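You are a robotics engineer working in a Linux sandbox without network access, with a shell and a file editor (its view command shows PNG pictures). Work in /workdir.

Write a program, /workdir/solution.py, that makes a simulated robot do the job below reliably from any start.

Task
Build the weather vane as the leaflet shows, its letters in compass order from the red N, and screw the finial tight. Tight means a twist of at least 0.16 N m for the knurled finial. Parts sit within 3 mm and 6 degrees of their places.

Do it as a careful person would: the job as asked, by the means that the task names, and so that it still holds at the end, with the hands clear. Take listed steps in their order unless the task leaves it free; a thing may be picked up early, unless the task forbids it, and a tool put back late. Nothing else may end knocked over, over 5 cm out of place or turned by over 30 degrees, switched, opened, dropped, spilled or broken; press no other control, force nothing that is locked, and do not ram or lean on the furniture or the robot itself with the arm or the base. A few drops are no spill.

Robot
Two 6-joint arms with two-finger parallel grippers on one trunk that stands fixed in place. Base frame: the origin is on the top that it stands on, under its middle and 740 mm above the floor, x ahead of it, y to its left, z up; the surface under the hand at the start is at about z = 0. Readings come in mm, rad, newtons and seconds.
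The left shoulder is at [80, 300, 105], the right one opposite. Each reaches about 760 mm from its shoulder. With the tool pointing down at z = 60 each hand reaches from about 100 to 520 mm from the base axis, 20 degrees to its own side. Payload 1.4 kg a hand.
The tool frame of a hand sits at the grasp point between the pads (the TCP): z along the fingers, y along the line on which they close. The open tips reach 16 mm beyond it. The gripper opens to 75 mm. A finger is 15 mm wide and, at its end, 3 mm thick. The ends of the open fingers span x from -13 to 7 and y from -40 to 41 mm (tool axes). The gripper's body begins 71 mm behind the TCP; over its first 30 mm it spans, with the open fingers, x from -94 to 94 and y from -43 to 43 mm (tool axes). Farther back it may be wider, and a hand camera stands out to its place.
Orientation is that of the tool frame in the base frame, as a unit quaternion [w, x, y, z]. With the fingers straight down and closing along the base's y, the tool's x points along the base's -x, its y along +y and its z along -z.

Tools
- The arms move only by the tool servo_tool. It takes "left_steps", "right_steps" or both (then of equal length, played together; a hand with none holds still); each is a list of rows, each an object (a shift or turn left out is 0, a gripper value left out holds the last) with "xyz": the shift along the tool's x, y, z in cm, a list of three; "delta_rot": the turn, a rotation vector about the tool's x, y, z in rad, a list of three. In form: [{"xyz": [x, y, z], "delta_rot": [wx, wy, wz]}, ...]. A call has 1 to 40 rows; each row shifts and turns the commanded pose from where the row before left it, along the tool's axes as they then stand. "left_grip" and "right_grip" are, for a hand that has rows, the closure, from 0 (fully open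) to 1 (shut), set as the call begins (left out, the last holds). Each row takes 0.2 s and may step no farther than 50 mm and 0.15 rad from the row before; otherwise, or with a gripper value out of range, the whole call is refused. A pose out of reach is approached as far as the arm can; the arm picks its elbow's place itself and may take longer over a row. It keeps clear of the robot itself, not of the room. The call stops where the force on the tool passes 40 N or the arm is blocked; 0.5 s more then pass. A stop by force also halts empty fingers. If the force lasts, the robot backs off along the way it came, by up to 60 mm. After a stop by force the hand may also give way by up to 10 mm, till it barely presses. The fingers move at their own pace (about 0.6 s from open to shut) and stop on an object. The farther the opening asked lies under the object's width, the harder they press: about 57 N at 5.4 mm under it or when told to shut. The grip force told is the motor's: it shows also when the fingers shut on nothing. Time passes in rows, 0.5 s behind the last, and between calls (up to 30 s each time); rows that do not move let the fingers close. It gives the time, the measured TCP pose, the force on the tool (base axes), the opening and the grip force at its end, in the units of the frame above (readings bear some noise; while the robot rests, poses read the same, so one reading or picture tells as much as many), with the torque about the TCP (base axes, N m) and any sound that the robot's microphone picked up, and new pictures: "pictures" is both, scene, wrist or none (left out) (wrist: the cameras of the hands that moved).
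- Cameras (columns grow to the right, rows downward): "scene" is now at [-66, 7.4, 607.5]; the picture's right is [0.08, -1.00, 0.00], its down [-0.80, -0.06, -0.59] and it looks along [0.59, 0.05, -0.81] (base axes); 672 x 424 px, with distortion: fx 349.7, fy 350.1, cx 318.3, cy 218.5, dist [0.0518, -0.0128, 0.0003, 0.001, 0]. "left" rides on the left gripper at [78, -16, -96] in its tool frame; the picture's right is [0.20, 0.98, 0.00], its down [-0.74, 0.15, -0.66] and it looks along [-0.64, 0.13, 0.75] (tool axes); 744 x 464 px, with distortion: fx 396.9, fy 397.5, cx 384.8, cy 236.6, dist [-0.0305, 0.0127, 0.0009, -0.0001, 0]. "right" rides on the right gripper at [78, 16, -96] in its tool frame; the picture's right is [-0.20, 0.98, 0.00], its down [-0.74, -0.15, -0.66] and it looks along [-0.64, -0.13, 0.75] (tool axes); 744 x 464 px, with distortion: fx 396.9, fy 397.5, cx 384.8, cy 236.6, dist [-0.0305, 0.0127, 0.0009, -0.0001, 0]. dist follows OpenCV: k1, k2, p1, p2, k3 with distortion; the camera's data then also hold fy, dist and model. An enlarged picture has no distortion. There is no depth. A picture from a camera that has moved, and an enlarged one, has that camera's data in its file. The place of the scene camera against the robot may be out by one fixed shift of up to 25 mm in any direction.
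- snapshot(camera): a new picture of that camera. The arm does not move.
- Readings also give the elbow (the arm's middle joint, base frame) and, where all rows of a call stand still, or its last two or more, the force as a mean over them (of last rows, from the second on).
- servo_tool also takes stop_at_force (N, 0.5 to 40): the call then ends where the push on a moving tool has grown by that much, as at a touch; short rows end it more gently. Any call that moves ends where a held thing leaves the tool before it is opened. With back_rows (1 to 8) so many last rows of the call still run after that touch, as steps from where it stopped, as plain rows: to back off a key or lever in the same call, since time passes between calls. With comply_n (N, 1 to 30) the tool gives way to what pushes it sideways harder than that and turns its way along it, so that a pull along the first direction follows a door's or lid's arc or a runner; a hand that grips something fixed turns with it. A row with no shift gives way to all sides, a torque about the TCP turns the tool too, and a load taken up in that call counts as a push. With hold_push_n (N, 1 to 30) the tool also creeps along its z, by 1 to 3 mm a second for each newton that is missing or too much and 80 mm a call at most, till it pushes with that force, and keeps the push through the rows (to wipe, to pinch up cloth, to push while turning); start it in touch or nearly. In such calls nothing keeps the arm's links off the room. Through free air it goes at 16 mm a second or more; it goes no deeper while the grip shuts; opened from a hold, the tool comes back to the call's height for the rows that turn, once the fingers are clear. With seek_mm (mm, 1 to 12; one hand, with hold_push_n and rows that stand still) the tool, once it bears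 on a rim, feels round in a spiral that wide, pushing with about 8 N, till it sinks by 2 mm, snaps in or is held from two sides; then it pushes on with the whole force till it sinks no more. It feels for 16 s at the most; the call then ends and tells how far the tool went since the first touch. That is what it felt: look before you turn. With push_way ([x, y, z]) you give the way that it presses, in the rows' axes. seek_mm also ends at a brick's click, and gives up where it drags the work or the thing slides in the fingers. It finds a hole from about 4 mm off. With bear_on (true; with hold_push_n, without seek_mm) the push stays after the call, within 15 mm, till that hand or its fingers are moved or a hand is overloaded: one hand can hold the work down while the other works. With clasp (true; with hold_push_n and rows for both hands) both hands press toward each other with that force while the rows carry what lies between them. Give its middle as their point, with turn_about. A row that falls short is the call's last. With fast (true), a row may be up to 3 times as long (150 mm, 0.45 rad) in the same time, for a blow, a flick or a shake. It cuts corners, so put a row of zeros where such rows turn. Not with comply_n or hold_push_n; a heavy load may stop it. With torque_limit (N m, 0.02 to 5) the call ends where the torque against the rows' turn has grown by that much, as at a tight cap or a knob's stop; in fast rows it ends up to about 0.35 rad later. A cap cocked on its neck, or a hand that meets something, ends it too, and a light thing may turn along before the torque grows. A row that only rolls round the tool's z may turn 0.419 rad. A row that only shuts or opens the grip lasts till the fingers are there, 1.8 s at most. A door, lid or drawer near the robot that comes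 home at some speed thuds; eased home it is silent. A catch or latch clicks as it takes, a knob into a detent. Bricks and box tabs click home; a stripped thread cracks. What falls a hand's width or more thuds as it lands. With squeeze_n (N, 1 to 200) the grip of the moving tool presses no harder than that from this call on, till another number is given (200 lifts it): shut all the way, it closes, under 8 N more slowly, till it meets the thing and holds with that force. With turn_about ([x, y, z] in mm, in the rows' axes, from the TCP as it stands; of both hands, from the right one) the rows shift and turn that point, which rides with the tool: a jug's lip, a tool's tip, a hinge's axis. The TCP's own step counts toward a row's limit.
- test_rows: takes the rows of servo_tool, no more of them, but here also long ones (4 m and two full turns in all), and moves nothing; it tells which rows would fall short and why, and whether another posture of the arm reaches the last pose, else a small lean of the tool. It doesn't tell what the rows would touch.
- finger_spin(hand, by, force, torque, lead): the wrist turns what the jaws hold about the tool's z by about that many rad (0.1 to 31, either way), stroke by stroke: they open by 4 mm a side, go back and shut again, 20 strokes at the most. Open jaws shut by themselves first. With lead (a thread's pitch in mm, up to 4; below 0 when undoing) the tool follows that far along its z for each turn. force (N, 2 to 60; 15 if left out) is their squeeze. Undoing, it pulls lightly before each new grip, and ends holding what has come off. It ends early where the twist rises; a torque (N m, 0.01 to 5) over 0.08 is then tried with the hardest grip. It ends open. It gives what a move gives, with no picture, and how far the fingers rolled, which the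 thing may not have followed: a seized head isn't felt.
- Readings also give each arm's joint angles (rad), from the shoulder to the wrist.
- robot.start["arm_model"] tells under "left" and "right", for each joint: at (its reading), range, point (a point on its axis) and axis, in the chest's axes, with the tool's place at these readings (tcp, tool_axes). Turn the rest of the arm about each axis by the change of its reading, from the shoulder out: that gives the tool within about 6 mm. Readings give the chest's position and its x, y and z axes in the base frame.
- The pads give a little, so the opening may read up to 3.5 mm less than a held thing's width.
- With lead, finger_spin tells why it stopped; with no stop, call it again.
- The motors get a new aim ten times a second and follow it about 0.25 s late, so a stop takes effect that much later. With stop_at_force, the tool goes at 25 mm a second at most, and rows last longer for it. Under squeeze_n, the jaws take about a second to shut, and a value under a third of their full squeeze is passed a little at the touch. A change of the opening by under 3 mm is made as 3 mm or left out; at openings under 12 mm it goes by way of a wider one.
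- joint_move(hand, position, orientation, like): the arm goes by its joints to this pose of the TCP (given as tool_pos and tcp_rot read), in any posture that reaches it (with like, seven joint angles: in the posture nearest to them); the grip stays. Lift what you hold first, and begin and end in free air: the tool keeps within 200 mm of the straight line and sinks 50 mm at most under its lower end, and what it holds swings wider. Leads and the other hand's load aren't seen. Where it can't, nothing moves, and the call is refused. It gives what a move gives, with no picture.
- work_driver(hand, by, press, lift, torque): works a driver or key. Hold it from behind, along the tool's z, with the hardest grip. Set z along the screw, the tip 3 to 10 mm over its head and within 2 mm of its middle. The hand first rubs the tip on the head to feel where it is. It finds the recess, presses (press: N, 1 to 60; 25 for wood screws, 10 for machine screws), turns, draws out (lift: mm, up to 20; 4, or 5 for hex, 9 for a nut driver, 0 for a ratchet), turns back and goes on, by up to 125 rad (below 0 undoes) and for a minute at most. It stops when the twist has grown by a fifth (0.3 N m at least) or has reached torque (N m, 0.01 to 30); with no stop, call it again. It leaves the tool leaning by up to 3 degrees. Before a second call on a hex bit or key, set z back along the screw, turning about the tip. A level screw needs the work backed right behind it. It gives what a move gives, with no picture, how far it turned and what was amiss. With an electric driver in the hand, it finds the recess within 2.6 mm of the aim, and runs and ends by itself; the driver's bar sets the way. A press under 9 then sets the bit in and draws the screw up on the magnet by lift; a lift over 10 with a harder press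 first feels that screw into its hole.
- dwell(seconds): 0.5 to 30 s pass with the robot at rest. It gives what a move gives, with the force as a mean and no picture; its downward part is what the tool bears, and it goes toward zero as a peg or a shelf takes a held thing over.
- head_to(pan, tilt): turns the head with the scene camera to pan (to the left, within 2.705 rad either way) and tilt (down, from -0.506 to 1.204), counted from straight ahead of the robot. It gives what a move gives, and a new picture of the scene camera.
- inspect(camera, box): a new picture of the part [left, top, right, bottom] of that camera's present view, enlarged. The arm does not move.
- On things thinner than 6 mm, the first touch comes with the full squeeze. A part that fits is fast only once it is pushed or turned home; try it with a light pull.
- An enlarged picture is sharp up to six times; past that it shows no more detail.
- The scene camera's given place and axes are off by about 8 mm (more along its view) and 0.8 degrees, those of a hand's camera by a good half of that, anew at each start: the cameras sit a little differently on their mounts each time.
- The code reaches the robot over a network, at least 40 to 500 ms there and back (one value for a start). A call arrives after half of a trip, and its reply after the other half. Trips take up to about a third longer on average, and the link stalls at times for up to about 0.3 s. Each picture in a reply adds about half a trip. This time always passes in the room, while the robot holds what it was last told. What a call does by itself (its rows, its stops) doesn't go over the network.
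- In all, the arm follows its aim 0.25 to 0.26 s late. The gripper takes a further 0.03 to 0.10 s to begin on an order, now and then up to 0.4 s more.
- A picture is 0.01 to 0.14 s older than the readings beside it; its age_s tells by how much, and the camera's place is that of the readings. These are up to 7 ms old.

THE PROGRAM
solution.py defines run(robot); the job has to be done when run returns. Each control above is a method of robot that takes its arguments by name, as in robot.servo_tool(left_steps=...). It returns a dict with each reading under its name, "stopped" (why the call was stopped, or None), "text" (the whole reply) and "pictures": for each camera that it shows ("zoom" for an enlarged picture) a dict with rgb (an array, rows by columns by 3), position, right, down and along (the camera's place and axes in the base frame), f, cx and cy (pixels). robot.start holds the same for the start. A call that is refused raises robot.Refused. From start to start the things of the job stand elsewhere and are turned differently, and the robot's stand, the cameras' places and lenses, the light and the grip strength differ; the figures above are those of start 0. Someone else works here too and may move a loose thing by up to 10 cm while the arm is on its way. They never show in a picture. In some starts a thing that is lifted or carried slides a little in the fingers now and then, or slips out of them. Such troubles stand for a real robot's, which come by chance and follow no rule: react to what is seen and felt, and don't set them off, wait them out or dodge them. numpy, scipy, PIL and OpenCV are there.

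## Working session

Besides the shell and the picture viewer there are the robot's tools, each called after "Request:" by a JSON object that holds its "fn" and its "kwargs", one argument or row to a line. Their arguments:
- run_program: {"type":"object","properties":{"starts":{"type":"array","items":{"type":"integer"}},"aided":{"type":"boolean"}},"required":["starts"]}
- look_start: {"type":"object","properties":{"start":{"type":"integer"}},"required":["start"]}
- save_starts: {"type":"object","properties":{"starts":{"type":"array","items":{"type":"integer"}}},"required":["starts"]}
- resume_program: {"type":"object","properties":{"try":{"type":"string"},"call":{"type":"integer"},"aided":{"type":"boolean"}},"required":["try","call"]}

Start 0 reads:
time_s: 0.0
left_tool_pos: [397.8, 294.4, 113.5]
left_tcp_rot: [-0.006, -0.001, 1.0, -0.005]
left_ft_force: [0.1, -1.4, 0.4]
left_wrist_torque: [0.0, 0.0, 0.0]
left_gripper_width: 74.9
left_grip_force: 0.0
left_joint angles: [0.01, 0.44, 0.0, 1.333, 1.381, 1.56, 0.012]
left_elbow: [192.9, 299.1, 344.1]
right_tool_pos: [398.2, -294.5, 121.6]
right_tcp_rot: [-0.01, 0.002, 1.0, 0.006]
right_ft_force: [-1.0, -1.0, -0.4]
right_wrist_torque: [0.01, 0.0, -0.01]
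right_gripper_width: 74.9
right_grip_force: 0.1
right_joint angles: [0.009, 0.452, 0.0, 1.285, 1.424, 1.559, 0.012]
right_elbow: [194.9, -299.0, 341.9]
chest position: [0.1, 0.1, 104.9]
chest axes: [[1.0, 0.0, 0.0], [0.0, 1.0, 0.0], [0.0, 0.0, 1.0]]
head pan, tilt: [0.079, 0.939]
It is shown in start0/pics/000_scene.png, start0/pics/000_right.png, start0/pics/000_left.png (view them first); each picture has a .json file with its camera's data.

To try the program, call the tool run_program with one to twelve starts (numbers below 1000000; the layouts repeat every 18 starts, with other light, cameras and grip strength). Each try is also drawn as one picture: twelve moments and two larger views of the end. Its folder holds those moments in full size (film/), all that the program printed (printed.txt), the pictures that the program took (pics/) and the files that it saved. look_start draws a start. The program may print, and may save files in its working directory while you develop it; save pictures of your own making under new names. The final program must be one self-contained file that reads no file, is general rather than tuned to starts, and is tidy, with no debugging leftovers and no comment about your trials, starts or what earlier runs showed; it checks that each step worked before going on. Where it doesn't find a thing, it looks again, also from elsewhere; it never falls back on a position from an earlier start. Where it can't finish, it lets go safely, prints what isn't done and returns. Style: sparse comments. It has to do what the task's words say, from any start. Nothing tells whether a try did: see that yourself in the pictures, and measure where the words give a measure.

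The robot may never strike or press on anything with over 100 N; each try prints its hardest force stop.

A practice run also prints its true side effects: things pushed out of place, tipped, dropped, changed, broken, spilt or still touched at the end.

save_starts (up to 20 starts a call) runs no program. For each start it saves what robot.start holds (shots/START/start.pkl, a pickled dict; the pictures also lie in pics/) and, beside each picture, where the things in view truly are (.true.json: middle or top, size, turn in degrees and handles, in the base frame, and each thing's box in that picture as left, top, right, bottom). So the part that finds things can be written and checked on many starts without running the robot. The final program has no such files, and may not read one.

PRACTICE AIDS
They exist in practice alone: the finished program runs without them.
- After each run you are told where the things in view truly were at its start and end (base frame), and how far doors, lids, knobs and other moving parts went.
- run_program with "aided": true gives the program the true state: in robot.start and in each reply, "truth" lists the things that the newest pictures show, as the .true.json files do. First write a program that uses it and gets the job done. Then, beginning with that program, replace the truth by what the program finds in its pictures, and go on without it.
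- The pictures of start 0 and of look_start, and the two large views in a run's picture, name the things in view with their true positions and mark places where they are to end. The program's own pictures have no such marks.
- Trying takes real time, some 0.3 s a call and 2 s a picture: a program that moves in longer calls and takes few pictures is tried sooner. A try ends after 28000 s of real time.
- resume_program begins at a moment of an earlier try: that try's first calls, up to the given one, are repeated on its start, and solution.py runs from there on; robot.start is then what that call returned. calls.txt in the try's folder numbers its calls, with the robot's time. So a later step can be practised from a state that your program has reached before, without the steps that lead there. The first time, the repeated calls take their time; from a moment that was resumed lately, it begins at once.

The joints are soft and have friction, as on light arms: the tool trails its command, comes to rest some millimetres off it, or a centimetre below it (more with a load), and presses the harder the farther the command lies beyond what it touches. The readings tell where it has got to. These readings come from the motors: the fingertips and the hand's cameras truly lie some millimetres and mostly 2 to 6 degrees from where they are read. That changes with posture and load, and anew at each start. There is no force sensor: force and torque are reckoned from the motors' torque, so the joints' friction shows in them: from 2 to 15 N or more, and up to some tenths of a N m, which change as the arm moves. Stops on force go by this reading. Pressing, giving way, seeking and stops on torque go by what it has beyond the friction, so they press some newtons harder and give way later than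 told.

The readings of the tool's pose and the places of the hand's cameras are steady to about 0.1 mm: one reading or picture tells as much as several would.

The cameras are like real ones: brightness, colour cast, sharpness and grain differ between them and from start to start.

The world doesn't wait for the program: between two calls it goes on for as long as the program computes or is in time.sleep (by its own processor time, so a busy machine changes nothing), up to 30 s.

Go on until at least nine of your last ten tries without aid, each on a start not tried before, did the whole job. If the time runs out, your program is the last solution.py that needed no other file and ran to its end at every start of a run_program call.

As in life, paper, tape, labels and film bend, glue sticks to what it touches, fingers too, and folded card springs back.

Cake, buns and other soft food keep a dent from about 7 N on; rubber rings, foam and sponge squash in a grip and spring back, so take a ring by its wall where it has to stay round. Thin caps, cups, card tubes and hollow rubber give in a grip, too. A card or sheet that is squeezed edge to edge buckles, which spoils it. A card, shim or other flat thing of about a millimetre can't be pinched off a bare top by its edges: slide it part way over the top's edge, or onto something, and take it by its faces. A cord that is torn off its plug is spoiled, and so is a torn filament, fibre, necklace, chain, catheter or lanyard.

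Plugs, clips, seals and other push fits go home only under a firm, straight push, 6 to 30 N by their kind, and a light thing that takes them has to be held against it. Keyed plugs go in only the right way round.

```bash
cd /workdir; ls -laR . | head -50; cat start0/pics/*.json; nproc; free -g; python3 -V
```

```text
.:
total 16
drwxr-xr-x  4 agent agent 4096 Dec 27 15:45 .
drwxr-xr-x 22 root  root  4096 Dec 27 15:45 ..
drwxr-xr-x  2 agent agent 4096 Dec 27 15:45 pics
drwxr-xr-x  3 agent agent 4096 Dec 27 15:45 start0

./pics:
total 8
drwxr-xr-x 2 agent agent 4096 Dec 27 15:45 .
drwxr-xr-x 4 agent agent 4096 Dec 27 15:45 ..

./start0:
total 12
drwxr-xr-x 3 agent agent 4096 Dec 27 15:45 .
drwxr-xr-x 4 agent agent 4096 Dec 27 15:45 ..
drwxr-xr-x 2 agent agent 4096 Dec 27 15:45 pics

./start0/pics:
total 1304
drwxr-xr-x 2 agent agent   4096 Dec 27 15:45 .
drwxr-xr-x 3 agent agent   4096 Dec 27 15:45 ..
-rw-r--r-- 1 agent agent    273 Jan  1  1970 000_left.json
-rw-r--r-- 1 agent agent 458146 Jan  1  1970 000_left.png
-rw-r--r-- 1 agent agent    273 Jan  1  1970 000_right.json
-rw-r--r-- 1 agent agent 441473 Jan  1  1970 000_right.png
-rw-r--r-- 1 agent agent    270 Jan  1  1970 000_scene.json
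-rw-r--r-- 1 agent agent 413328 Jan  1  1970 000_scene.png
{"position": [321.4, 278.9, 210.8], "right": [-0.205, 0.9787, -0.0078], "down": [0.7461, 0.1614, 0.646], "along": [0.6335, 0.1266, -0.7633], "f": 396.9, "cx": 384.8, "cy": 236.6, "fy": 397.5, "dist": [-0.0305, 0.0127, 0.0009, -0.0001, 0], "model": "radial", "age_s": 0.032}{"position": [321.9, -278.8, 220.0], "right": [0.2075, 0.9782, 0.008], "down": [0.7506, -0.1645, 0.64], "along": [0.6273, -0.1268, -0.7684], "f": 396.9, "cx": 384.8, "cy": 236.6, "fy": 397.5, "dist": [-0.0305, 0.0127, 0.0009, -0.0001, 0], "model": "radial", "age_s": 0.025}{"position": [-66.0, 7.4, 607.5], "right": [0.0782, -0.9969, 0.0], "down": [-0.8043, -0.0631, -0.5909], "along": [0.5891, 0.0462, -0.8068], "f": 349.7, "cx": 318.3, "cy": 218.5, "fy": 350.1, "dist": [0.0518, -0.0128, 0.0003, 0.001, 0], "model": "radial", "age_s": 0.024}2
               total        used        free      shared  buff/cache   available
Mem:               3           0           3           0           0           3
Swap:              0           0           0
Python 3.13.15
```

View /workdir/start0/pics/000_scene.png

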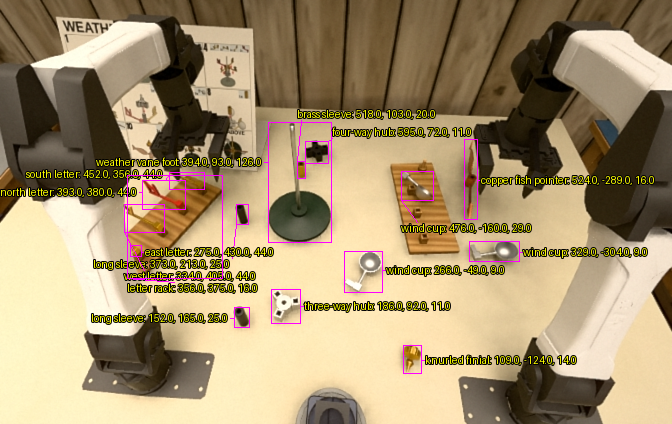

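View /workdir/start0/pics/000_left.png

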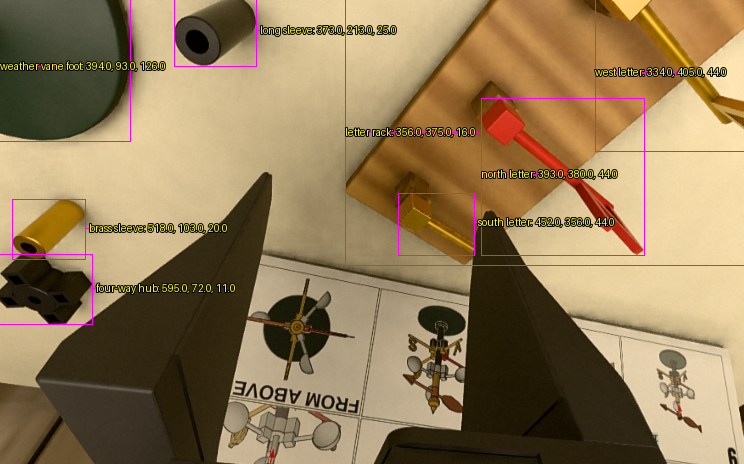

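View /workdir/start0/pics/000_right.png

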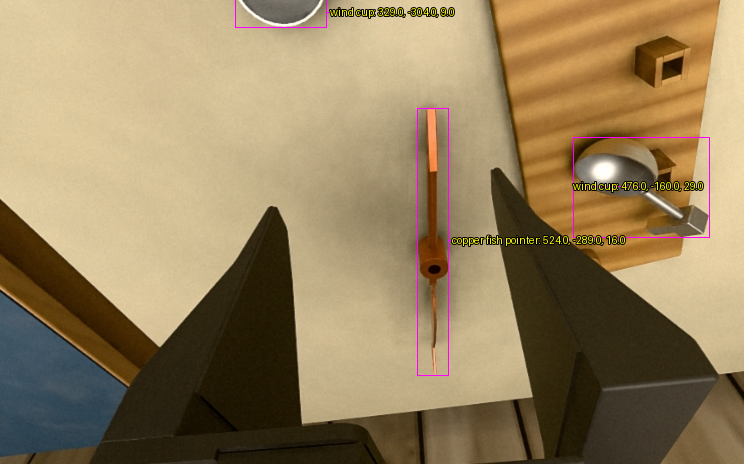

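Request:
{"fn": "save_starts", "kwargs": {
  "starts": [0,1,2,3,4,5,6,7,8,9,10,11,12,13,14,15,16,17]
}}

```text
shots/0: start.pkl, pics/000_scene.true.json, pics/000_right.true.json, pics/000_left.true.json
shots/1: start.pkl, pics/000_scene.true.json, pics/000_right.true.json, pics/000_left.true.json
shots/2: start.pkl, pics/000_scene.true.json, pics/000_right.true.json, pics/000_left.true.json
shots/3: start.pkl, pics/000_scene.true.json, pics/000_right.true.json, pics/000_left.true.json
shots/4: start.pkl, pics/000_scene.true.json, pics/000_right.true.json, pics/000_left.true.json
shots/5: start.pkl, pics/000_scene.true.json, pics/000_right.true.json, pics/000_left.true.json
shots/6: start.pkl, pics/000_scene.true.json, pics/000_right.true.json, pics/000_left.true.json
shots/7: start.pkl, pics/000_scene.true.json, pics/000_right.true.json, pics/000_left.true.json
shots/8: start.pkl, pics/000_scene.true.json, pics/000_right.true.json, pics/000_left.true.json
shots/9: start.pkl, pics/000_scene.true.json, pics/000_right.true.json, pics/000_left.true.json
shots/10: start.pkl, pics/000_scene.true.json, pics/000_right.true.json, pics/000_left.true.json
shots/11: start.pkl, pics/000_scene.true.json, pics/000_right.true.json, pics/000_left.true.json
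shots/12: start.pkl, pics/000_scene.true.json, pics/000_right.true.json, pics/000_left.true.json
shots/13: start.pkl, pics/000_scene.true.json, pics/000_right.true.json, pics/000_left.true.json
shots/14: start.pkl, pics/000_scene.true.json, pics/000_right.true.json, pics/000_left.true.json
shots/15: start.pkl, pics/000_scene.true.json, pics/000_right.true.json, pics/000_left.true.json
shots/16: start.pkl, pics/000_scene.true.json, pics/000_right.true.json, pics/000_left.true.json
shots/17: start.pkl, pics/000_scene.true.json, pics/000_right.true.json, pics/000_left.true.json
```

```bash
cd /workdir; ls shots/0 shots/0/pics; python3 -c "
import json
for t in json.load(open('shots/0/pics/000_scene.true.json')) if isinstance(json.load(open('shots/0/pics/000_scene.true.json')),list) else [json.load(open('shots/0/pics/000_scene.true.json'))]: print(t)
"; python3 -c "
import pickle
s=pickle.load(open('shots/0/start.pkl','rb'))
for k,v in s.items():
    if k=='pictures':
        for c,p in v.items(): print(c,{a:(b if a!='rgb' else b.shape) for a,b in p.items()})
    else: print(k,repr(v)[:2500])
"; pip list 2>/dev/null; which gcc g++ cc
```

```text
shots/0:
pics
start.pkl

shots/0/pics:
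000_left.json
000_left.png
000_left.true.json
000_right.json
000_right.png
000_right.true.json
000_scene.json
000_scene.png
000_scene.true.json
{'time_s': 0.0, 'things': [{'name': 'weather vane foot', 'centre': [394.0, 93.0, 126.0], 'size': [136.0, 136.0, 252.0], 'yaw': 110.0, 'tilt': 0, 'foot_top_z': [0.0, 252.0], 'box': [268, 122, 331, 242]}, {'name': 'long sleeve', 'centre': [373.0, 213.0, 25.0], 'size': [18.0, 18.0, 50.0], 'yaw': 117.0, 'tilt': 0, 'foot_top_z': [0.0, 50.0], 'box': [236, 204, 248, 224]}, {'name': 'four-way hub', 'centre': [595.0, 72.0, 11.0], 'size': [57.0, 57.0, 22.0], 'yaw': 19.0, 'tilt': 0, 'foot_top_z': [0.0, 22.0], 'box': [305, 141, 328, 163]}, {'name': 'north letter', 'centre': [393.0, 380.0, 44.0], 'size': [91.0, 13.0, 63.0], 'yaw': 67.0, 'tilt': 2, 'foot_top_z': [11.0, 77.0], 'box': [142, 180, 185, 209]}, {'name': 'east letter', 'centre': [275.0, 430.0, 44.0], 'size': [91.0, 13.0, 63.0], 'yaw': 67.0, 'tilt': 2, 'foot_top_z': [11.0, 78.0], 'box': [130, 245, 141, 256]}, {'name': 'south letter', 'centre': [452.0, 356.0, 44.0], 'size': [91.0, 13.0, 63.0], 'yaw': 67.0, 'tilt': 2, 'foot_top_z': [11.0, 77.0], 'box': [169, 172, 204, 189]}, {'name': 'west letter', 'centre': [334.0, 405.0, 44.0], 'size': [91.0, 13.0, 62.0], 'yaw': 67.0, 'tilt': 2, 'foot_top_z': [11.0, 77.0], 'box': [124, 204, 164, 232]}, {'name': 'long sleeve', 'centre': [152.0, 165.0, 25.0], 'size': [18.0, 18.0, 50.0], 'yaw': -125.0, 'tilt': 0, 'foot_top_z': [0.0, 50.0], 'box': [234, 307, 249, 327]}, {'name': 'three-way hub', 'centre': [186.0, 92.0, 11.0], 'size': [49.0, 56.0, 22.0], 'yaw': -77.0, 'tilt': 0, 'foot_top_z': [0.0, 22.0], 'box': [271, 289, 300, 323]}, {'name': 'wind cup', 'centre': [329.0, -304.0, 9.0], 'size': [84.0, 24.0, 46.0], 'yaw': -79.0, 'tilt': 90, 'foot_top_z': [-11.0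, 28.0], 'box': [469, 241, 519, 261]}, {'name': 'wind cup', 'centre': [266.0, -49.0, 9.0], 'size': [84.0, 24.0, 46.0], 'yaw': -25.0, 'tilt': 90, 'foot_top_z': [-11.0, 28.0], 'box': [344, 251, 382, 292]}, {'name': 'wind cup', 'centre': [476.0, -160.0, 29.0], 'size': [84.0, 24.0, 46.0], 'yaw': -133.0, 'tilt': 50, 'foot_top_z': [-3.0, 60.0], 'box': [401, 171, 433, 200]}, {'name': 'brass sleeve', 'centre': [518.0, 103.0, 20.0], 'size': [18.0, 18.0, 40.0], 'yaw': -14.0, 'tilt': 0, 'foot_top_z': [0.0, 40.0], 'box': [297, 161, 305, 178]}, {'name': 'copper fish pointer', 'centre': [524.0, -289.0, 16.0], 'size': [230.0, 20.0, 36.0], 'yaw': 171.0, 'tilt': 3, 'foot_top_z': [-8.0, 39.0], 'box': [464, 139, 477, 219]}, {'name': 'knurled finial', 'centre': [109.0, -124.0, 14.0], 'size': [28.0, 28.0, 42.0], 'yaw': 162.0, 'tilt': 90, 'foot_top_z': [0.0, 28.0], 'box': [403, 345, 421, 373]}, {'name': 'letter rack', 'centre': [356.0, 375.0, 16.0], 'size': [100.0, 250.0, 32.0], 'yaw': 67.0, 'tilt': 0, 'foot_top_z': [0.0, 32.0], 'box': [127, 175, 222, 278]}]}
stopped None
text 'time_s: 0.0\nleft_tool_pos: [397.8, 294.4, 113.5]\nleft_tcp_rot: [-0.006, -0.001, 1.0, -0.005]\nleft_ft_force: [0.1, -1.4, 0.4]\nleft_wrist_torque: [0.0, 0.0, 0.0]\nleft_gripper_width: 74.9\nleft_grip_force: 0.0\nleft_joint angles: [0.01, 0.44, 0.0, 1.333, 1.381, 1.56, 0.012]\nleft_elbow: [192.9, 299.1, 344.1]\nright_tool_pos: [398.2, -294.5, 121.6]\nright_tcp_rot: [-0.01, 0.002, 1.0, 0.006]\nright_ft_force: [-1.0, -1.0, -0.4]\nright_wrist_torque: [0.01, 0.0, -0.01]\nright_gripper_width: 74.9\nright_grip_force: 0.1\nright_joint angles: [0.009, 0.452, 0.0, 1.285, 1.424, 1.559, 0.012]\nright_elbow: [194.9, -299.0, 341.9]\nchest position: [0.1, 0.1, 104.9]\nchest axes: [[1.0, 0.0, 0.0], [0.0, 1.0, 0.0], [0.0, 0.0, 1.0]]\nhead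 pan, tilt: [0.079, 0.939]'
time_s 0.0
left_tool_pos [397.8, 294.4, 113.5]
left_tcp_rot [-0.006, -0.001, 1.0, -0.005]
left_ft_force [0.1, -1.4, 0.4]
left_wrist_torque [0.0, 0.0, 0.0]
left_gripper_width 74.9
left_grip_force 0.0
left_joint angles [0.01, 0.44, 0.0, 1.333, 1.381, 1.56, 0.012]
left_elbow [192.9, 299.1, 344.1]
right_tool_pos [398.2, -294.5, 121.6]
right_tcp_rot [-0.01, 0.002, 1.0, 0.006]
right_ft_force [-1.0, -1.0, -0.4]
right_wrist_torque [0.01, 0.0, -0.01]
right_gripper_width 74.9
right_grip_force 0.1
right_joint angles [0.009, 0.452, 0.0, 1.285, 1.424, 1.559, 0.012]
right_elbow [194.9, -299.0, 341.9]
chest position [0.1, 0.1, 104.9]
chest axes [[1.0, 0.0, 0.0], [0.0, 1.0, 0.0], [0.0, 0.0, 1.0]]
head pan, tilt [0.079, 0.939]
scene {'position': array([-66. ,   7.4, 607.5]), 'right': array([ 0.0782, -0.9969,  0.    ]), 'down': array([-0.8043, -0.0631, -0.5909]), 'along': array([ 0.5891,  0.0462, -0.8068]), 'f': 349.7, 'cx': 318.3, 'cy': 218.5, 'fy': 350.1, 'dist': array([ 0.0518, -0.0128,  0.0003,  0.001 ,  0.    ]), 'model': 'radial', 'age_s': 0.024, 'rgb': (424, 672, 3)}
right {'position': array([ 321.9, -278.8,  220. ]), 'right': array([0.2075, 0.9782, 0.008 ]), 'down': array([ 0.7506, -0.1645,  0.64  ]), 'along': array([ 0.6273, -0.1268, -0.7684]), 'f': 396.9, 'cx': 384.8, 'cy': 236.6, 'fy': 397.5, 'dist': array([-0.0305,  0.0127,  0.0009, -0.0001,  0.    ]), 'model': 'radial', 'age_s': 0.025, 'rgb': (464, 744, 3)}
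left {'position': array([321.4, 278.9, 210.8]), 'right': array([-0.205 ,  0.9787, -0.0078]), 'down': array([0.7461, 0.1614, 0.646 ]), 'along': array([ 0.6335,  0.1266, -0.7633]), 'f': 396.9, 'cx': 384.8, 'cy': 236.6, 'fy': 397.5, 'dist': array([-0.0305,  0.0127,  0.0009, -0.0001,  0.    ]), 'model': 'radial', 'age_s': 0.032, 'rgb': (464, 744, 3)}
arm_model {'left': {'at': [0.00977, 0.44035, 0.0, 1.33308, 1.38003, 1.56032, 0.01239], 'range': [[-2.58309, 3.01942], [-1.53589, 2.05949], [0.0, 0.0], [0.03491, 3.05433], [-1.53589, 1.53589], [0.03491, 3.10669], [-2.05949, 2.05949]], 'point': [[60.0, 300.0, -40.9], [80.0, 299.8, 0.0], [80.0, 299.8, 0.0], [192.5, 298.7, 238.9], [444.6, 296.2, 248.3], [483.2, 295.8, 173.9], [443.3, 295.9, 139.0]], 'axis': [[0.0, 0.0, -1.0], [0.0099, 1.0, 0.0], [0.0, 0.0, 0.0], [0.0099, 1.0, 0.0], [0.0099, 1.0, 0.0], [0.9999, -0.0099, -0.0118], [0.0119, 0.0103, 0.9999]], 'slides': [False, False, False, False, False, False, False], 'tcp': [397.7, 294.4, 8.6], 'tool_axes': [[-0.9999, -0.0025, 0.0119], [-0.0026, 0.9999, -0.0102], [-0.0119, -0.0103, -0.9999]]}, 'right': {'at': [0.00855, 0.45274, 0.0, 1.28509, 1.42332, 1.55823, 0.01257], 'range': [[-2.58309, 3.01942], [-1.53589, 2.05949], [0.0, 0.0], [0.03491, 3.05433], [-1.53589, 1.53589], [0.03491, 3.10669], [-2.05949, 2.05949]], 'point': [[60.0, -300.0, -40.9], [80.0, -299.8, 0.0], [80.0, -299.8, 0.0], [195.5, -298.8, 237.4], [447.0, -296.7, 255.8], [485.1, -296.4, 181.1], [444.9, -296.3, 146.6]], 'axis': [[0.0, 0.0, 1.0], [-0.0085, 1.0, 0.0], [0.0, 0.0, 0.0], [-0.0085, 1.0, 0.0], [-0.0085, 1.0, 0.0], [-0.9998, -0.0085, 0.0197], [-0.0198, 0.0125, -0.9997]], 'slides': [False, False, False, False, False, False, False], 'tcp': [398.3, -294.5, 16.5], 'tool_axes': [[-0.9998, 0.0041, 0.0199], [0.0044, 0.9999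, 0.0124], [-0.0198, 0.0125, -0.9997]]}}which: no gcc in (/usr/local/sbin:/usr/local/bin:/usr/sbin:/usr/bin:/sbin:/bin)
which: no g++ in (/usr/local/sbin:/usr/local/bin:/usr/sbin:/usr/bin:/sbin:/bin)
which: no cc in (/usr/local/sbin:/usr/local/bin:/usr/sbin:/usr/bin:/sbin:/bin)
```

```bash
cd /workdir; python3 -c "
import numpy, scipy, cv2, PIL; print(numpy.__version__, scipy.__version__, cv2.__version__, PIL.__version__)
import importlib
for m in ['matplotlib','sklearn','torch','numba','skimage']:
    try: importlib.import_module(m); print(m,'ok')
    except Exception as e: print(m,'no')
from PIL import Image
ims=[Image.open(f'shots/{i}/pics/000_scene.png') for i in range(18)]
for k in range(2):
    W=Image.new('RGB',(672*3,424*3))
    for j in range(9): W.paste(ims[k*9+j],((j%3)*672,(j//3)*424))
    W.save(f'/tmp/m{k}.png')
"
```

```text
2.3.5 1.16.1 4.12.0 12.3.0
matplotlib no
sklearn no
torch no
numba no
skimage no
```

View /tmp/m0.png

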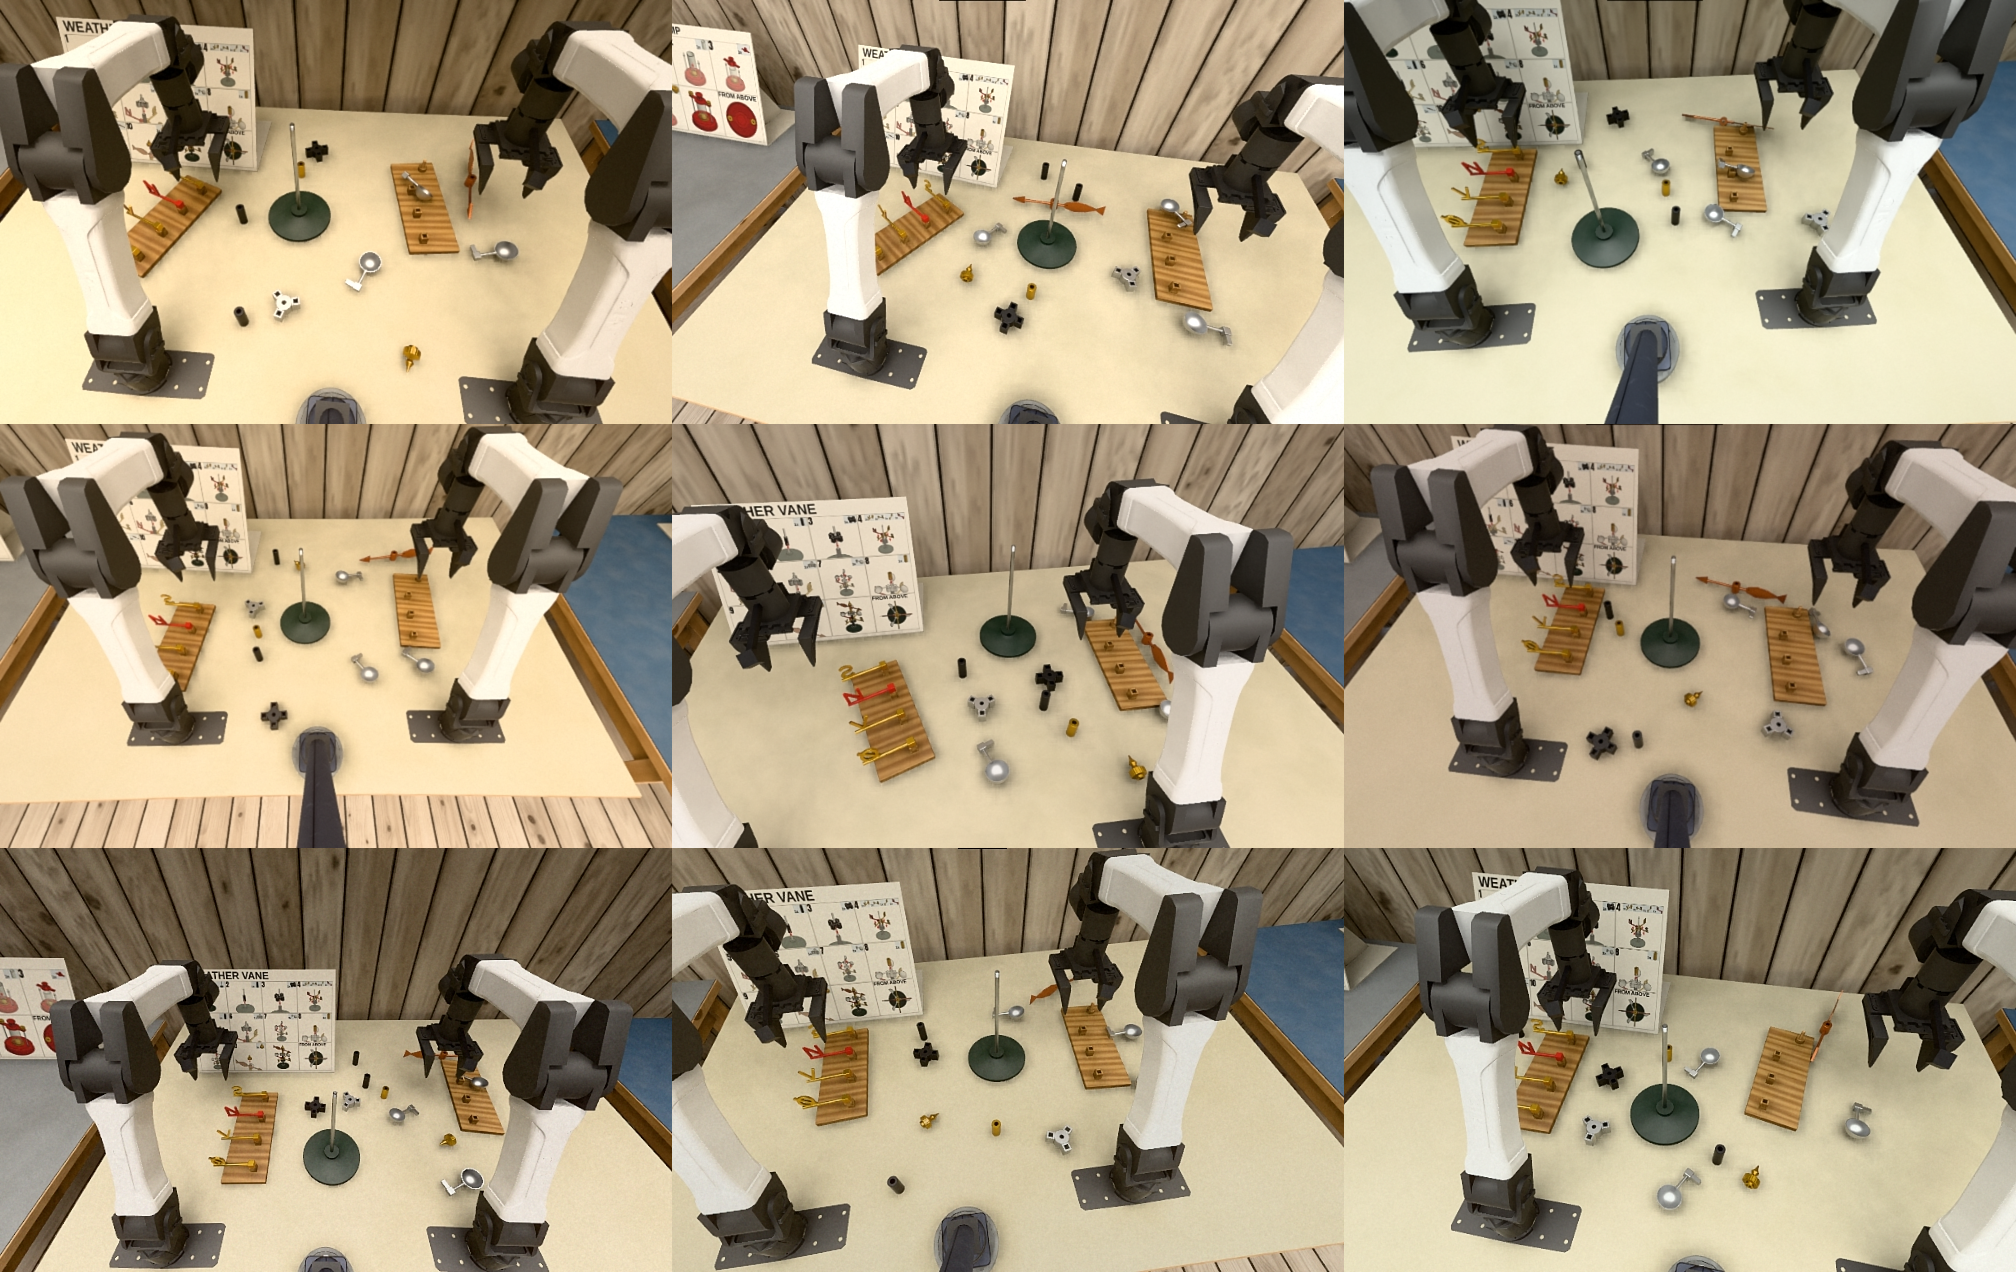

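View /tmp/m1.png

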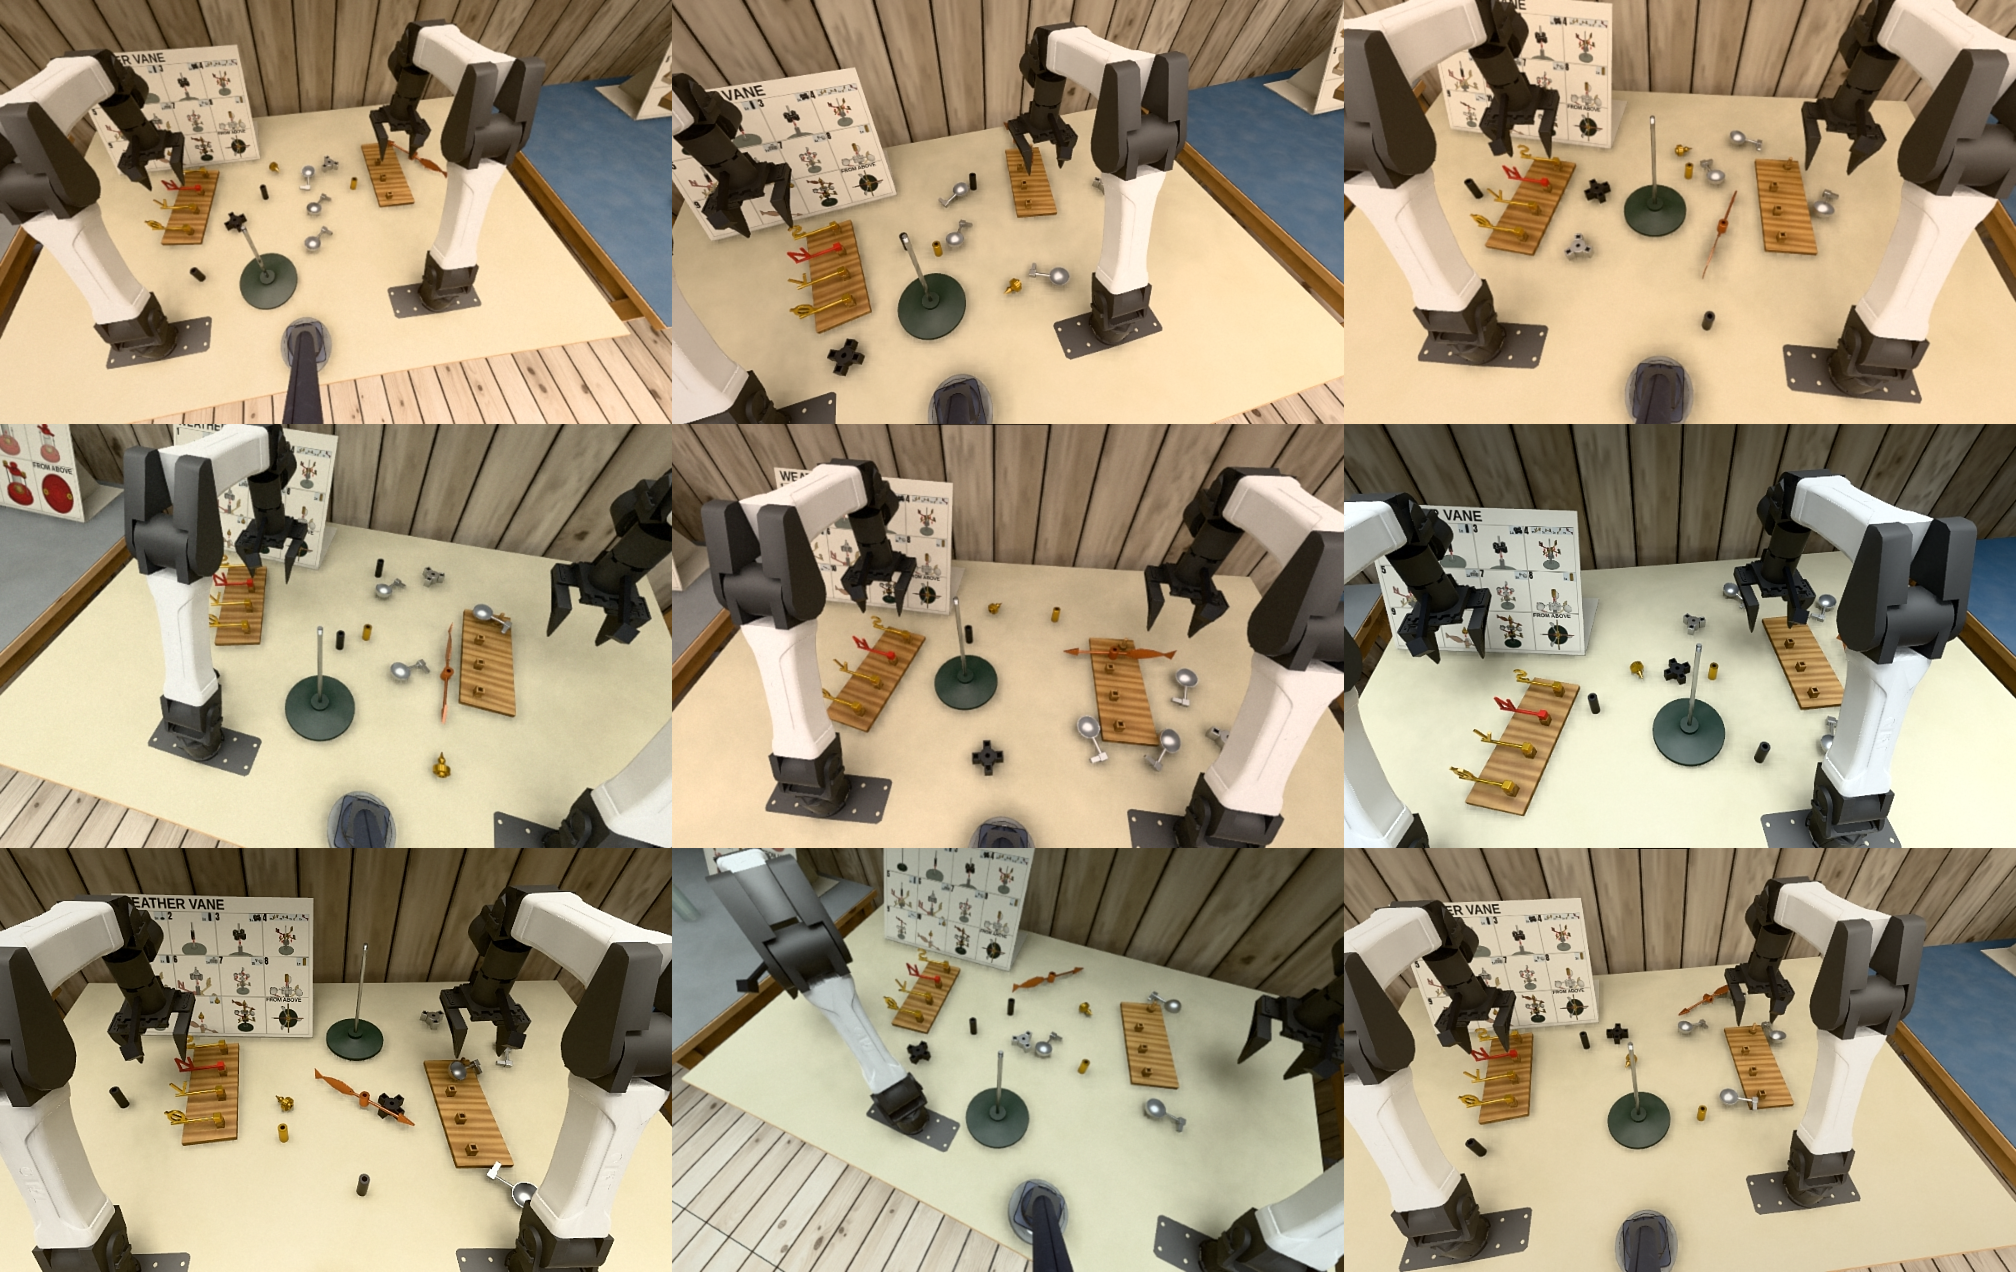

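```bash
cd /workdir; python3 -c "
import json,collections
D=collections.defaultdict(list)
for i in range(18):
    seen={}
    for c in ['scene','left','right']:
        for t in json.load(open(f'shots/{i}/pics/000_{c}.true.json'))['things']:
            seen[(t['name'],tuple(t['centre']))]=t
    for (n,c),t in seen.items(): D[n].append('%d:(%d,%d,%d y%d t%d)'%(i,*c,t['yaw'],t['tilt']))
for n in D:
    if n in('east letter','west letter','south letter'): continue
    print(n,' '.join(D[n]))
"
```

```text
weather vane foot 0:(394,93,126 y110 t0) 1:(380,16,126 y-83 t0) 2:(220,79,126 y122 t0) 3:(334,30,126 y-83 t0) 4:(516,-132,126 y170 t0) 5:(340,31,126 y-109 t0) 6:(235,-16,126 y109 t0) 7:(374,-103,126 y-107 t0) 8:(291,96,126 y-89 t0) 9:(154,71,126 y-67 t0) 10:(195,18,126 y118 t0) 11:(354,37,126 y-95 t0) 12:(184,117,126 y6 t0) 13:(305,104,126 y108 t0) 14:(250,-113,126 y75 t0) 15:(547,-86,126 y84 t0) 16:(139,137,126 y124 t0) 17:(242,-8,126 y-97 t0)
long sleeve 0:(373,213,25 y117 t0) 0:(152,165,25 y-125 t0) 1:(546,-42,25 y-59 t0) 1:(610,50,25 y-78 t0) 2:(249,-65,25 y91 t0) 2:(410,140,25 y-177 t0) 3:(226,144,25 y-114 t0) 3:(561,122,25 y-25 t0) 4:(315,-174,25 y-97 t0) 4:(415,-17,25 y124 t0) 5:(105,70,25 y-23 t0) 5:(403,184,25 y4 t0) 6:(545,-100,25 y-105 t0) 6:(451,-122,25 y122 t0) 7:(466,69,25 y-110 t0) 7:(106,116,25 y174 t0) 8:(442,466,25 y-165 t0) 8:(214,-13,25 y113 t0) 9:(186,230,25 y58 t0) 9:(406,69,25 y135 t0) 10:(349,51,25 y-91 t0) 10:(489,-141,25 y58 t0) 11:(115,-74,25 y-60 t0) 11:(367,432,25 y-153 t0) 12:(337,116,25 y99 t0) 12:(588,77,25 y47 t0) 13:(421,115,25 y-39 t0) 14:(185,-229,25 y-18 t0) 14:(318,62,25 y-63 t0) 15:(369,394,25 y-108 t0) 15:(183,-67,25 y-102 t0) 16:(327,286,25 y-11 t0) 16:(426,225,25 y53 t0) 17:(474,109,25 y74 t0) 17:(214,313,25 y-30 t0)
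four-way hub 0:(595,72,11 y19 t0) 1:(183,66,11 y79 t0) 2:(562,59,11 y18 t0) 3:(80,95,11 y-176 t0) 4:(379,-200,11 y179 t0) 5:(97,137,11 y-20 t0) 6:(370,26,11 y82 t0) 7:(404,63,11 y76 t0) 8:(355,226,11 y-141 t0) 9:(327,151,11 y-154 t0) 10:(142,181,11 y-23 t0) 11:(393,170,11 y-56 t0) 12:(170,352,11 y165 t0) 13:(147,38,11 y10 t0) 14:(386,-111,11 y17 t0) 15:(350,-142,11 y-143 t0) 16:(209,375,11 y-180 t0) 17:(501,26,11 y83 t0)
north letter 0:(393,380,44 y67 t2) 1:(383,338,44 y58 t2) 2:(371,322,44 y89 t2) 3:(305,360,44 y84 t2) 4:(358,162,44 y109 t2) 5:(394,283,44 y90 t2) 6:(326,203,44 y91 t2) 7:(413,270,44 y95 t2) 8:(367,374,44 y90 t2) 9:(443,287,44 y82 t2) 10:(362,229,44 y98 t2) 11:(390,318,44 y83 t2) 12:(419,403,44 y108 t2) 13:(341,309,44 y77 t2) 14:(309,190,44 y71 t2) 15:(432,245,44 y97 t2) 16:(417,479,44 y98 t2) 17:(436,312,44 y95 t2)
three-way hub 0:(186,92,11 y-77 t0) 1:(330,-156,11 y75 t0) 2:(231,-359,11 y-49 t0) 3:(380,169,11 y-69 t0) 4:(327,-46,11 y56 t0) 5:(167,-188,11 y-1 t0) 6:(388,-74,11 y-96 t0) 7:(155,-194,11 y71 t0) 8:(232,217,11 y-67 t0) 9:(501,-134,11 y8 t0) 10:(394,-478,11 y-72 t0) 11:(249,180,11 y12 t0) 12:(608,-61,11 y-81 t0) 13:(228,-394,11 y180 t0) 14:(525,-169,11 y36 t0) 15:(613,-288,11 y-61 t0) 16:(345,161,11 y107 t0) 17:(598,-325,11 y150 t0)
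wind cup 0:(329,-304,9 y-79 t90) 0:(266,-49,9 y-25 t90) 0:(476,-160,29 y-133 t50) 1:(526,-270,23 y36 t87) 1:(252,-292,9 y91 t90) 1:(371,152,9 y149 t90) 2:(243,-160,9 y57 t90) 2:(407,-31,9 y-142 t90) 2:(360,-206,29 y-99 t65) 3:(212,-249,9 y-136 t90) 3:(192,-116,9 y-146 t90) 3:(494,-96,9 y108 t90) 4:(263,-431,9 y73 t90) 4:(207,-56,9 y-157 t90) 4:(572,-320,9 y-119 t90) 5:(462,-126,9 y74 t90) 5:(342,-375,9 y22 t90) 5:(424,-305,11 y-168 t60) 6:(350,-207,9 y123 t90) 6:(176,-300,9 y-65 t90) 6:(459,-423,21 y-134 t90) 7:(510,-155,9 y-100 t90) 7:(398,-421,12 y-85 t90) 8:(335,-266,9 y167 t90) 8:(145,50,9 y151 t90) 8:(426,35,9 y-33 t90) 9:(452,-61,9 y-10 t90) 9:(241,-58,9 y138 t90) 9:(348,-76,9 y143 t90) 10:(187,-233,9 y-120 t90) 10:(345,-69,9 y150 t90) 10:(470,-88,9 y-59 t90) 11:(392,-327,9 y158 t90) 11:(468,-86,9 y-151 t90) 11:(579,-168,9 y83 t90) 12:(492,-191,23 y70 t81) 12:(537,41,9 y149 t90) 12:(312,-35,9 y133 t90) 13:(205,-152,9 y26 t90) 13:(200,-275,11 y-33 t115) 13:(339,-349,9 y-13 t90) 14:(204,-371,9 y155 t90) 14:(537,-502,9 y-34 t90) 14:(610,-298,9 y34 t90) 15:(185,-322,11 y-135 t112) 15:(498,-421,9 y-10 t90) 15:(436,-306,21 y120 t62) 16:(289,-180,9 y87 t90) 16:(627,-141,11 y-112 t90) 16:(360,99,9 y172 t90) 17:(500,-174,9 y111 t90) 17:(256,-232,12 y71 t90) 17:(449,-385,9 y-166 t90)
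brass sleeve 0:(518,103,20 y-14 t0) 1:(243,32,20 y-160 t0) 2:(325,-49,20 y81 t0) 3:(295,153,20 y165 t0) 4:(253,-213,20 y79 t0) 5:(357,149,20 y56 t0) 6:(414,-170,20 y43 t0) 7:(189,-75,20 y157 t0) 8:(432,114,20 y52 t0) 9:(402,-190,20 y133 t0) 10:(314,-15,20 y-158 t0) 11:(460,-32,20 y51 t0) 12:(378,65,20 y180 t0) 13:(512,-89,20 y6 t0) 14:(370,-185,20 y174 t0) 15:(286,70,20 y117 t0) 16:(329,3,20 y133 t0) 17:(230,-143,20 y8 t0)
copper fish pointer 0:(524,-289,16 y171 t3) 1:(501,5,16 y89 t3) 2:(525,-214,16 y73 t52) 3:(578,-249,16 y97 t3) 4:(453,-452,16 y0 t3) 5:(519,-127,16 y73 t3) 6:(569,-373,16 y-91 t3) 7:(594,-321,16 y-62 t3) 8:(580,-233,16 y160 t3) 9:(488,-409,9 y42 t90) 10:(625,-311,23 y3 t8) 11:(309,-103,16 y-19 t3) 12:(330,-111,16 y-179 t3) 13:(401,-219,26 y90 t5) 14:(326,-491,16 y179 t3) 15:(364,-83,23 y-127 t3) 16:(581,170,16 y-42 t3) 17:(610,-250,14 y116 t105)
knurled finial 0:(109,-124,14 y162 t90) 1:(260,171,14 y-2 t90) 2:(376,183,14 y3 t90) 3:(544,55,14 y44 t90) 4:(172,-302,14 y7 t90) 5:(206,-30,14 y-48 t90) 6:(271,-296,14 y115 t90) 7:(231,56,14 y-58 t90) 8:(193,-76,14 y-22 t90) 9:(504,32,14 y-146 t90) 10:(181,-146,14 y112 t90) 11:(535,-18,14 y-72 t90) 12:(138,-114,14 y3 t90) 13:(529,62,14 y-40 t90) 14:(395,-29,14 y-162 t90) 15:(363,74,14 y50 t90) 16:(508,42,14 y-123 t90) 17:(398,2,14 y147 t90)
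letter rack 0:(356,375,16 y67 t0) 2:(338,303,16 y89 t0) 5:(362,263,16 y90 t0) 7:(383,248,16 y95 t0) 8:(335,354,16 y90 t0) 9:(409,271,16 y82 t0) 11:(356,302,16 y83 t0) 12:(395,374,16 y108 t0) 13:(305,297,16 y77 t0) 17:(406,290,16 y95 t0)
wind cup rack 1:(418,-266,22 y-91 t0) 3:(380,-274,22 y-94 t0) 4:(413,-373,22 y-89 t0) 6:(426,-409,22 y-96 t0) 7:(383,-340,22 y-93 t0) 10:(473,-294,22 y-101 t0) 13:(331,-220,22 y-89 t0) 14:(395,-390,22 y-90 t0) 15:(348,-286,22 y-89 t0) 16:(474,-118,22 y-73 t0)
```

```bash
cd /workdir; cat > solution.py <<'EOF'
import numpy as np, time
from scipy.spatial.transform import Rotation as Rot
def run(robot):
    s=robot.start
    print([k for k in dir(robot) if not k.startswith('_')])
    r=robot.joint_move(hand='left',position=[150,520,250],orientation=[0,0,1,0])
    print(r['text'])
    r=robot.head_to(pan=0.45,tilt=0.6)
    print(r['text']); print(r.keys())
    r=robot.inspect(camera='scene',box=[200,100,480,330])
    print(r['text']); print({k:v for k,v in r['pictures']['zoom'].items() if k!='rgb'}, r['pictures']['zoom']['rgb'].shape)
EOF
```

```text
(no output)
```

Request:
{"fn": "run_program", "kwargs": {
  "starts": [0],
  "aided": true
}}

```text
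start 0: the program crashed; ended at 0 s after 1 calls; force stops 0; side effects: none; picture: runs/002_start0/film.png
truly, at the start (base frame, mm): weather vane foot middle [394.0, 93.0, 126.0], turned 110.0 degrees; long sleeve middle [373.0, 213.0, 25.0], turned 117.0 degrees; four-way hub middle [595.0, 72.0, 11.0], turned 19.0 degrees; north letter middle [393.0, 380.0, 44.0], turned 67.0 degrees; east letter middle [275.0, 430.0, 44.0], turned 67.0 degrees; south letter middle [452.0, 356.0, 44.0], turned 67.0 degrees; west letter middle [334.0, 405.0, 44.0], turned 67.0 degrees; long sleeve middle [152.0, 165.0, 25.0], turned -125.0 degrees; three-way hub middle [186.0, 92.0, 11.0], turned -77.0 degrees; wind cup middle [329.0, -304.0, 9.0], turned -79.0 degrees; wind cup middle [266.0, -49.0, 9.0], turned -25.0 degrees; wind cup middle [476.0, -160.0, 29.0], turned -133.0 degrees; brass sleeve middle [518.0, 103.0, 20.0], turned -14.0 degrees; copper fish pointer middle [524.0, -289.0, 16.0], turned 171.0 degrees; knurled finial middle [109.0, -124.0, 14.0], turned 162.0 degrees; letter rack middle [356.0, 375.0, 16.0], turned 67.0 degrees
truly, at the end (base frame, mm): weather vane foot middle [394.0, 93.0, 126.0], turned 110.0 degrees; long sleeve middle [373.0, 213.0, 25.0], turned 117.0 degrees; four-way hub middle [595.0, 72.0, 11.0], turned 19.0 degrees; north letter middle [393.0, 380.0, 44.0], turned 67.0 degrees; east letter middle [275.0, 430.0, 44.0], turned 67.0 degrees; south letter middle [452.0, 356.0, 44.0], turned 67.0 degrees; west letter middle [334.0, 405.0, 44.0], turned 67.0 degrees; long sleeve middle [152.0, 165.0, 25.0], turned -125.0 degrees; three-way hub middle [186.0, 92.0, 11.0], turned -77.0 degrees; wind cup middle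 [329.0, -304.0, 9.0], turned -79.0 degrees; wind cup middle [266.0, -49.0, 9.0], turned -25.0 degrees; wind cup middle [476.0, -160.0, 29.0], turned -133.0 degrees; brass sleeve middle [518.0, 103.0, 20.0], turned -14.0 degrees; copper fish pointer middle [524.0, -289.0, 16.0], turned 171.0 degrees; knurled finial middle [109.0, -124.0, 14.0], turned 162.0 degrees; letter rack middle [356.0, 375.0, 16.0], turned 67.0 degrees
['Refused', 'start']
Traceback (most recent call last):
  File "solution.py", line 6, in run
    r=robot.joint_move(hand='left',position=[150,520,250],orientation=[0,0,1,0])
Refused: it found no way there; nothing moved
```

```bash
cd /workdir; cat > solution.py <<'EOF'
import numpy as np, time
from scipy.spatial.transform import Rotation as Rot
def q2R(q): return Rot.from_quat([q[1],q[2],q[3],q[0]]).as_matrix()
def down(yaw): return Rot.from_euler('z',yaw,degrees=True).as_matrix()@np.diag([-1.,1,-1])
def rows(p0,R0,p1,R1,step=40,rs=0.13):
    rv=Rot.from_matrix(R0.T@R1).as_rotvec()
    n=int(max(1,np.ceil(np.linalg.norm(p1-p0)/step),np.ceil(np.linalg.norm(rv)/rs)))
    out=[];R=R0
    for i in range(n):
        out.append({'xyz':list(R.T@(p1-p0)/n/10),'delta_rot':list(rv/n)})
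        R=R@Rot.from_rotvec(rv/n).as_matrix()
    return out
def run(robot):
    r=robot.start
    def go(h,p,R,**k):
        nonlocal r
        p0=np.array(r[h+'_tool_pos']);R0=q2R(r[h+'_tcp_rot'])
        r=robot.servo_tool(**{h+'_steps':rows(p0,R0,np.array(p,float),R)},**k)
        print(h,p,'->',r[h+'_tool_pos'],np.round(Rot.from_matrix(q2R(r[h+'_tcp_rot'])@R.T).as_rotvec(degrees=True),1),r[h+'_ft_force'],r['stopped'],r['time_s'])
    go('left',[398,294,220],down(0))
    print(r['text'])
    go('left',[150,620,220],down(70))
    go('right',[398,-294,220],down(0))
    go('right',[150,-620,220],down(-70))
    r=robot.head_to(pan=0.45,tilt=0.6)
    print(r.keys())
    r=robot.inspect(camera='scene',box=[200,100,480,330])
    print(r['text']); print({k:v for k,v in r['pictures']['zoom'].items() if k!='rgb'}, r['pictures']['zoom']['rgb'].shape)
    for y in (120,190,260):
        for x in (230,340):
            robot.inspect(camera='scene',box=[x,y-10,x+130,y+72])
    r=robot.head_to(pan=0.0,tilt=0.95)
EOF
```

```text
(no output)
```

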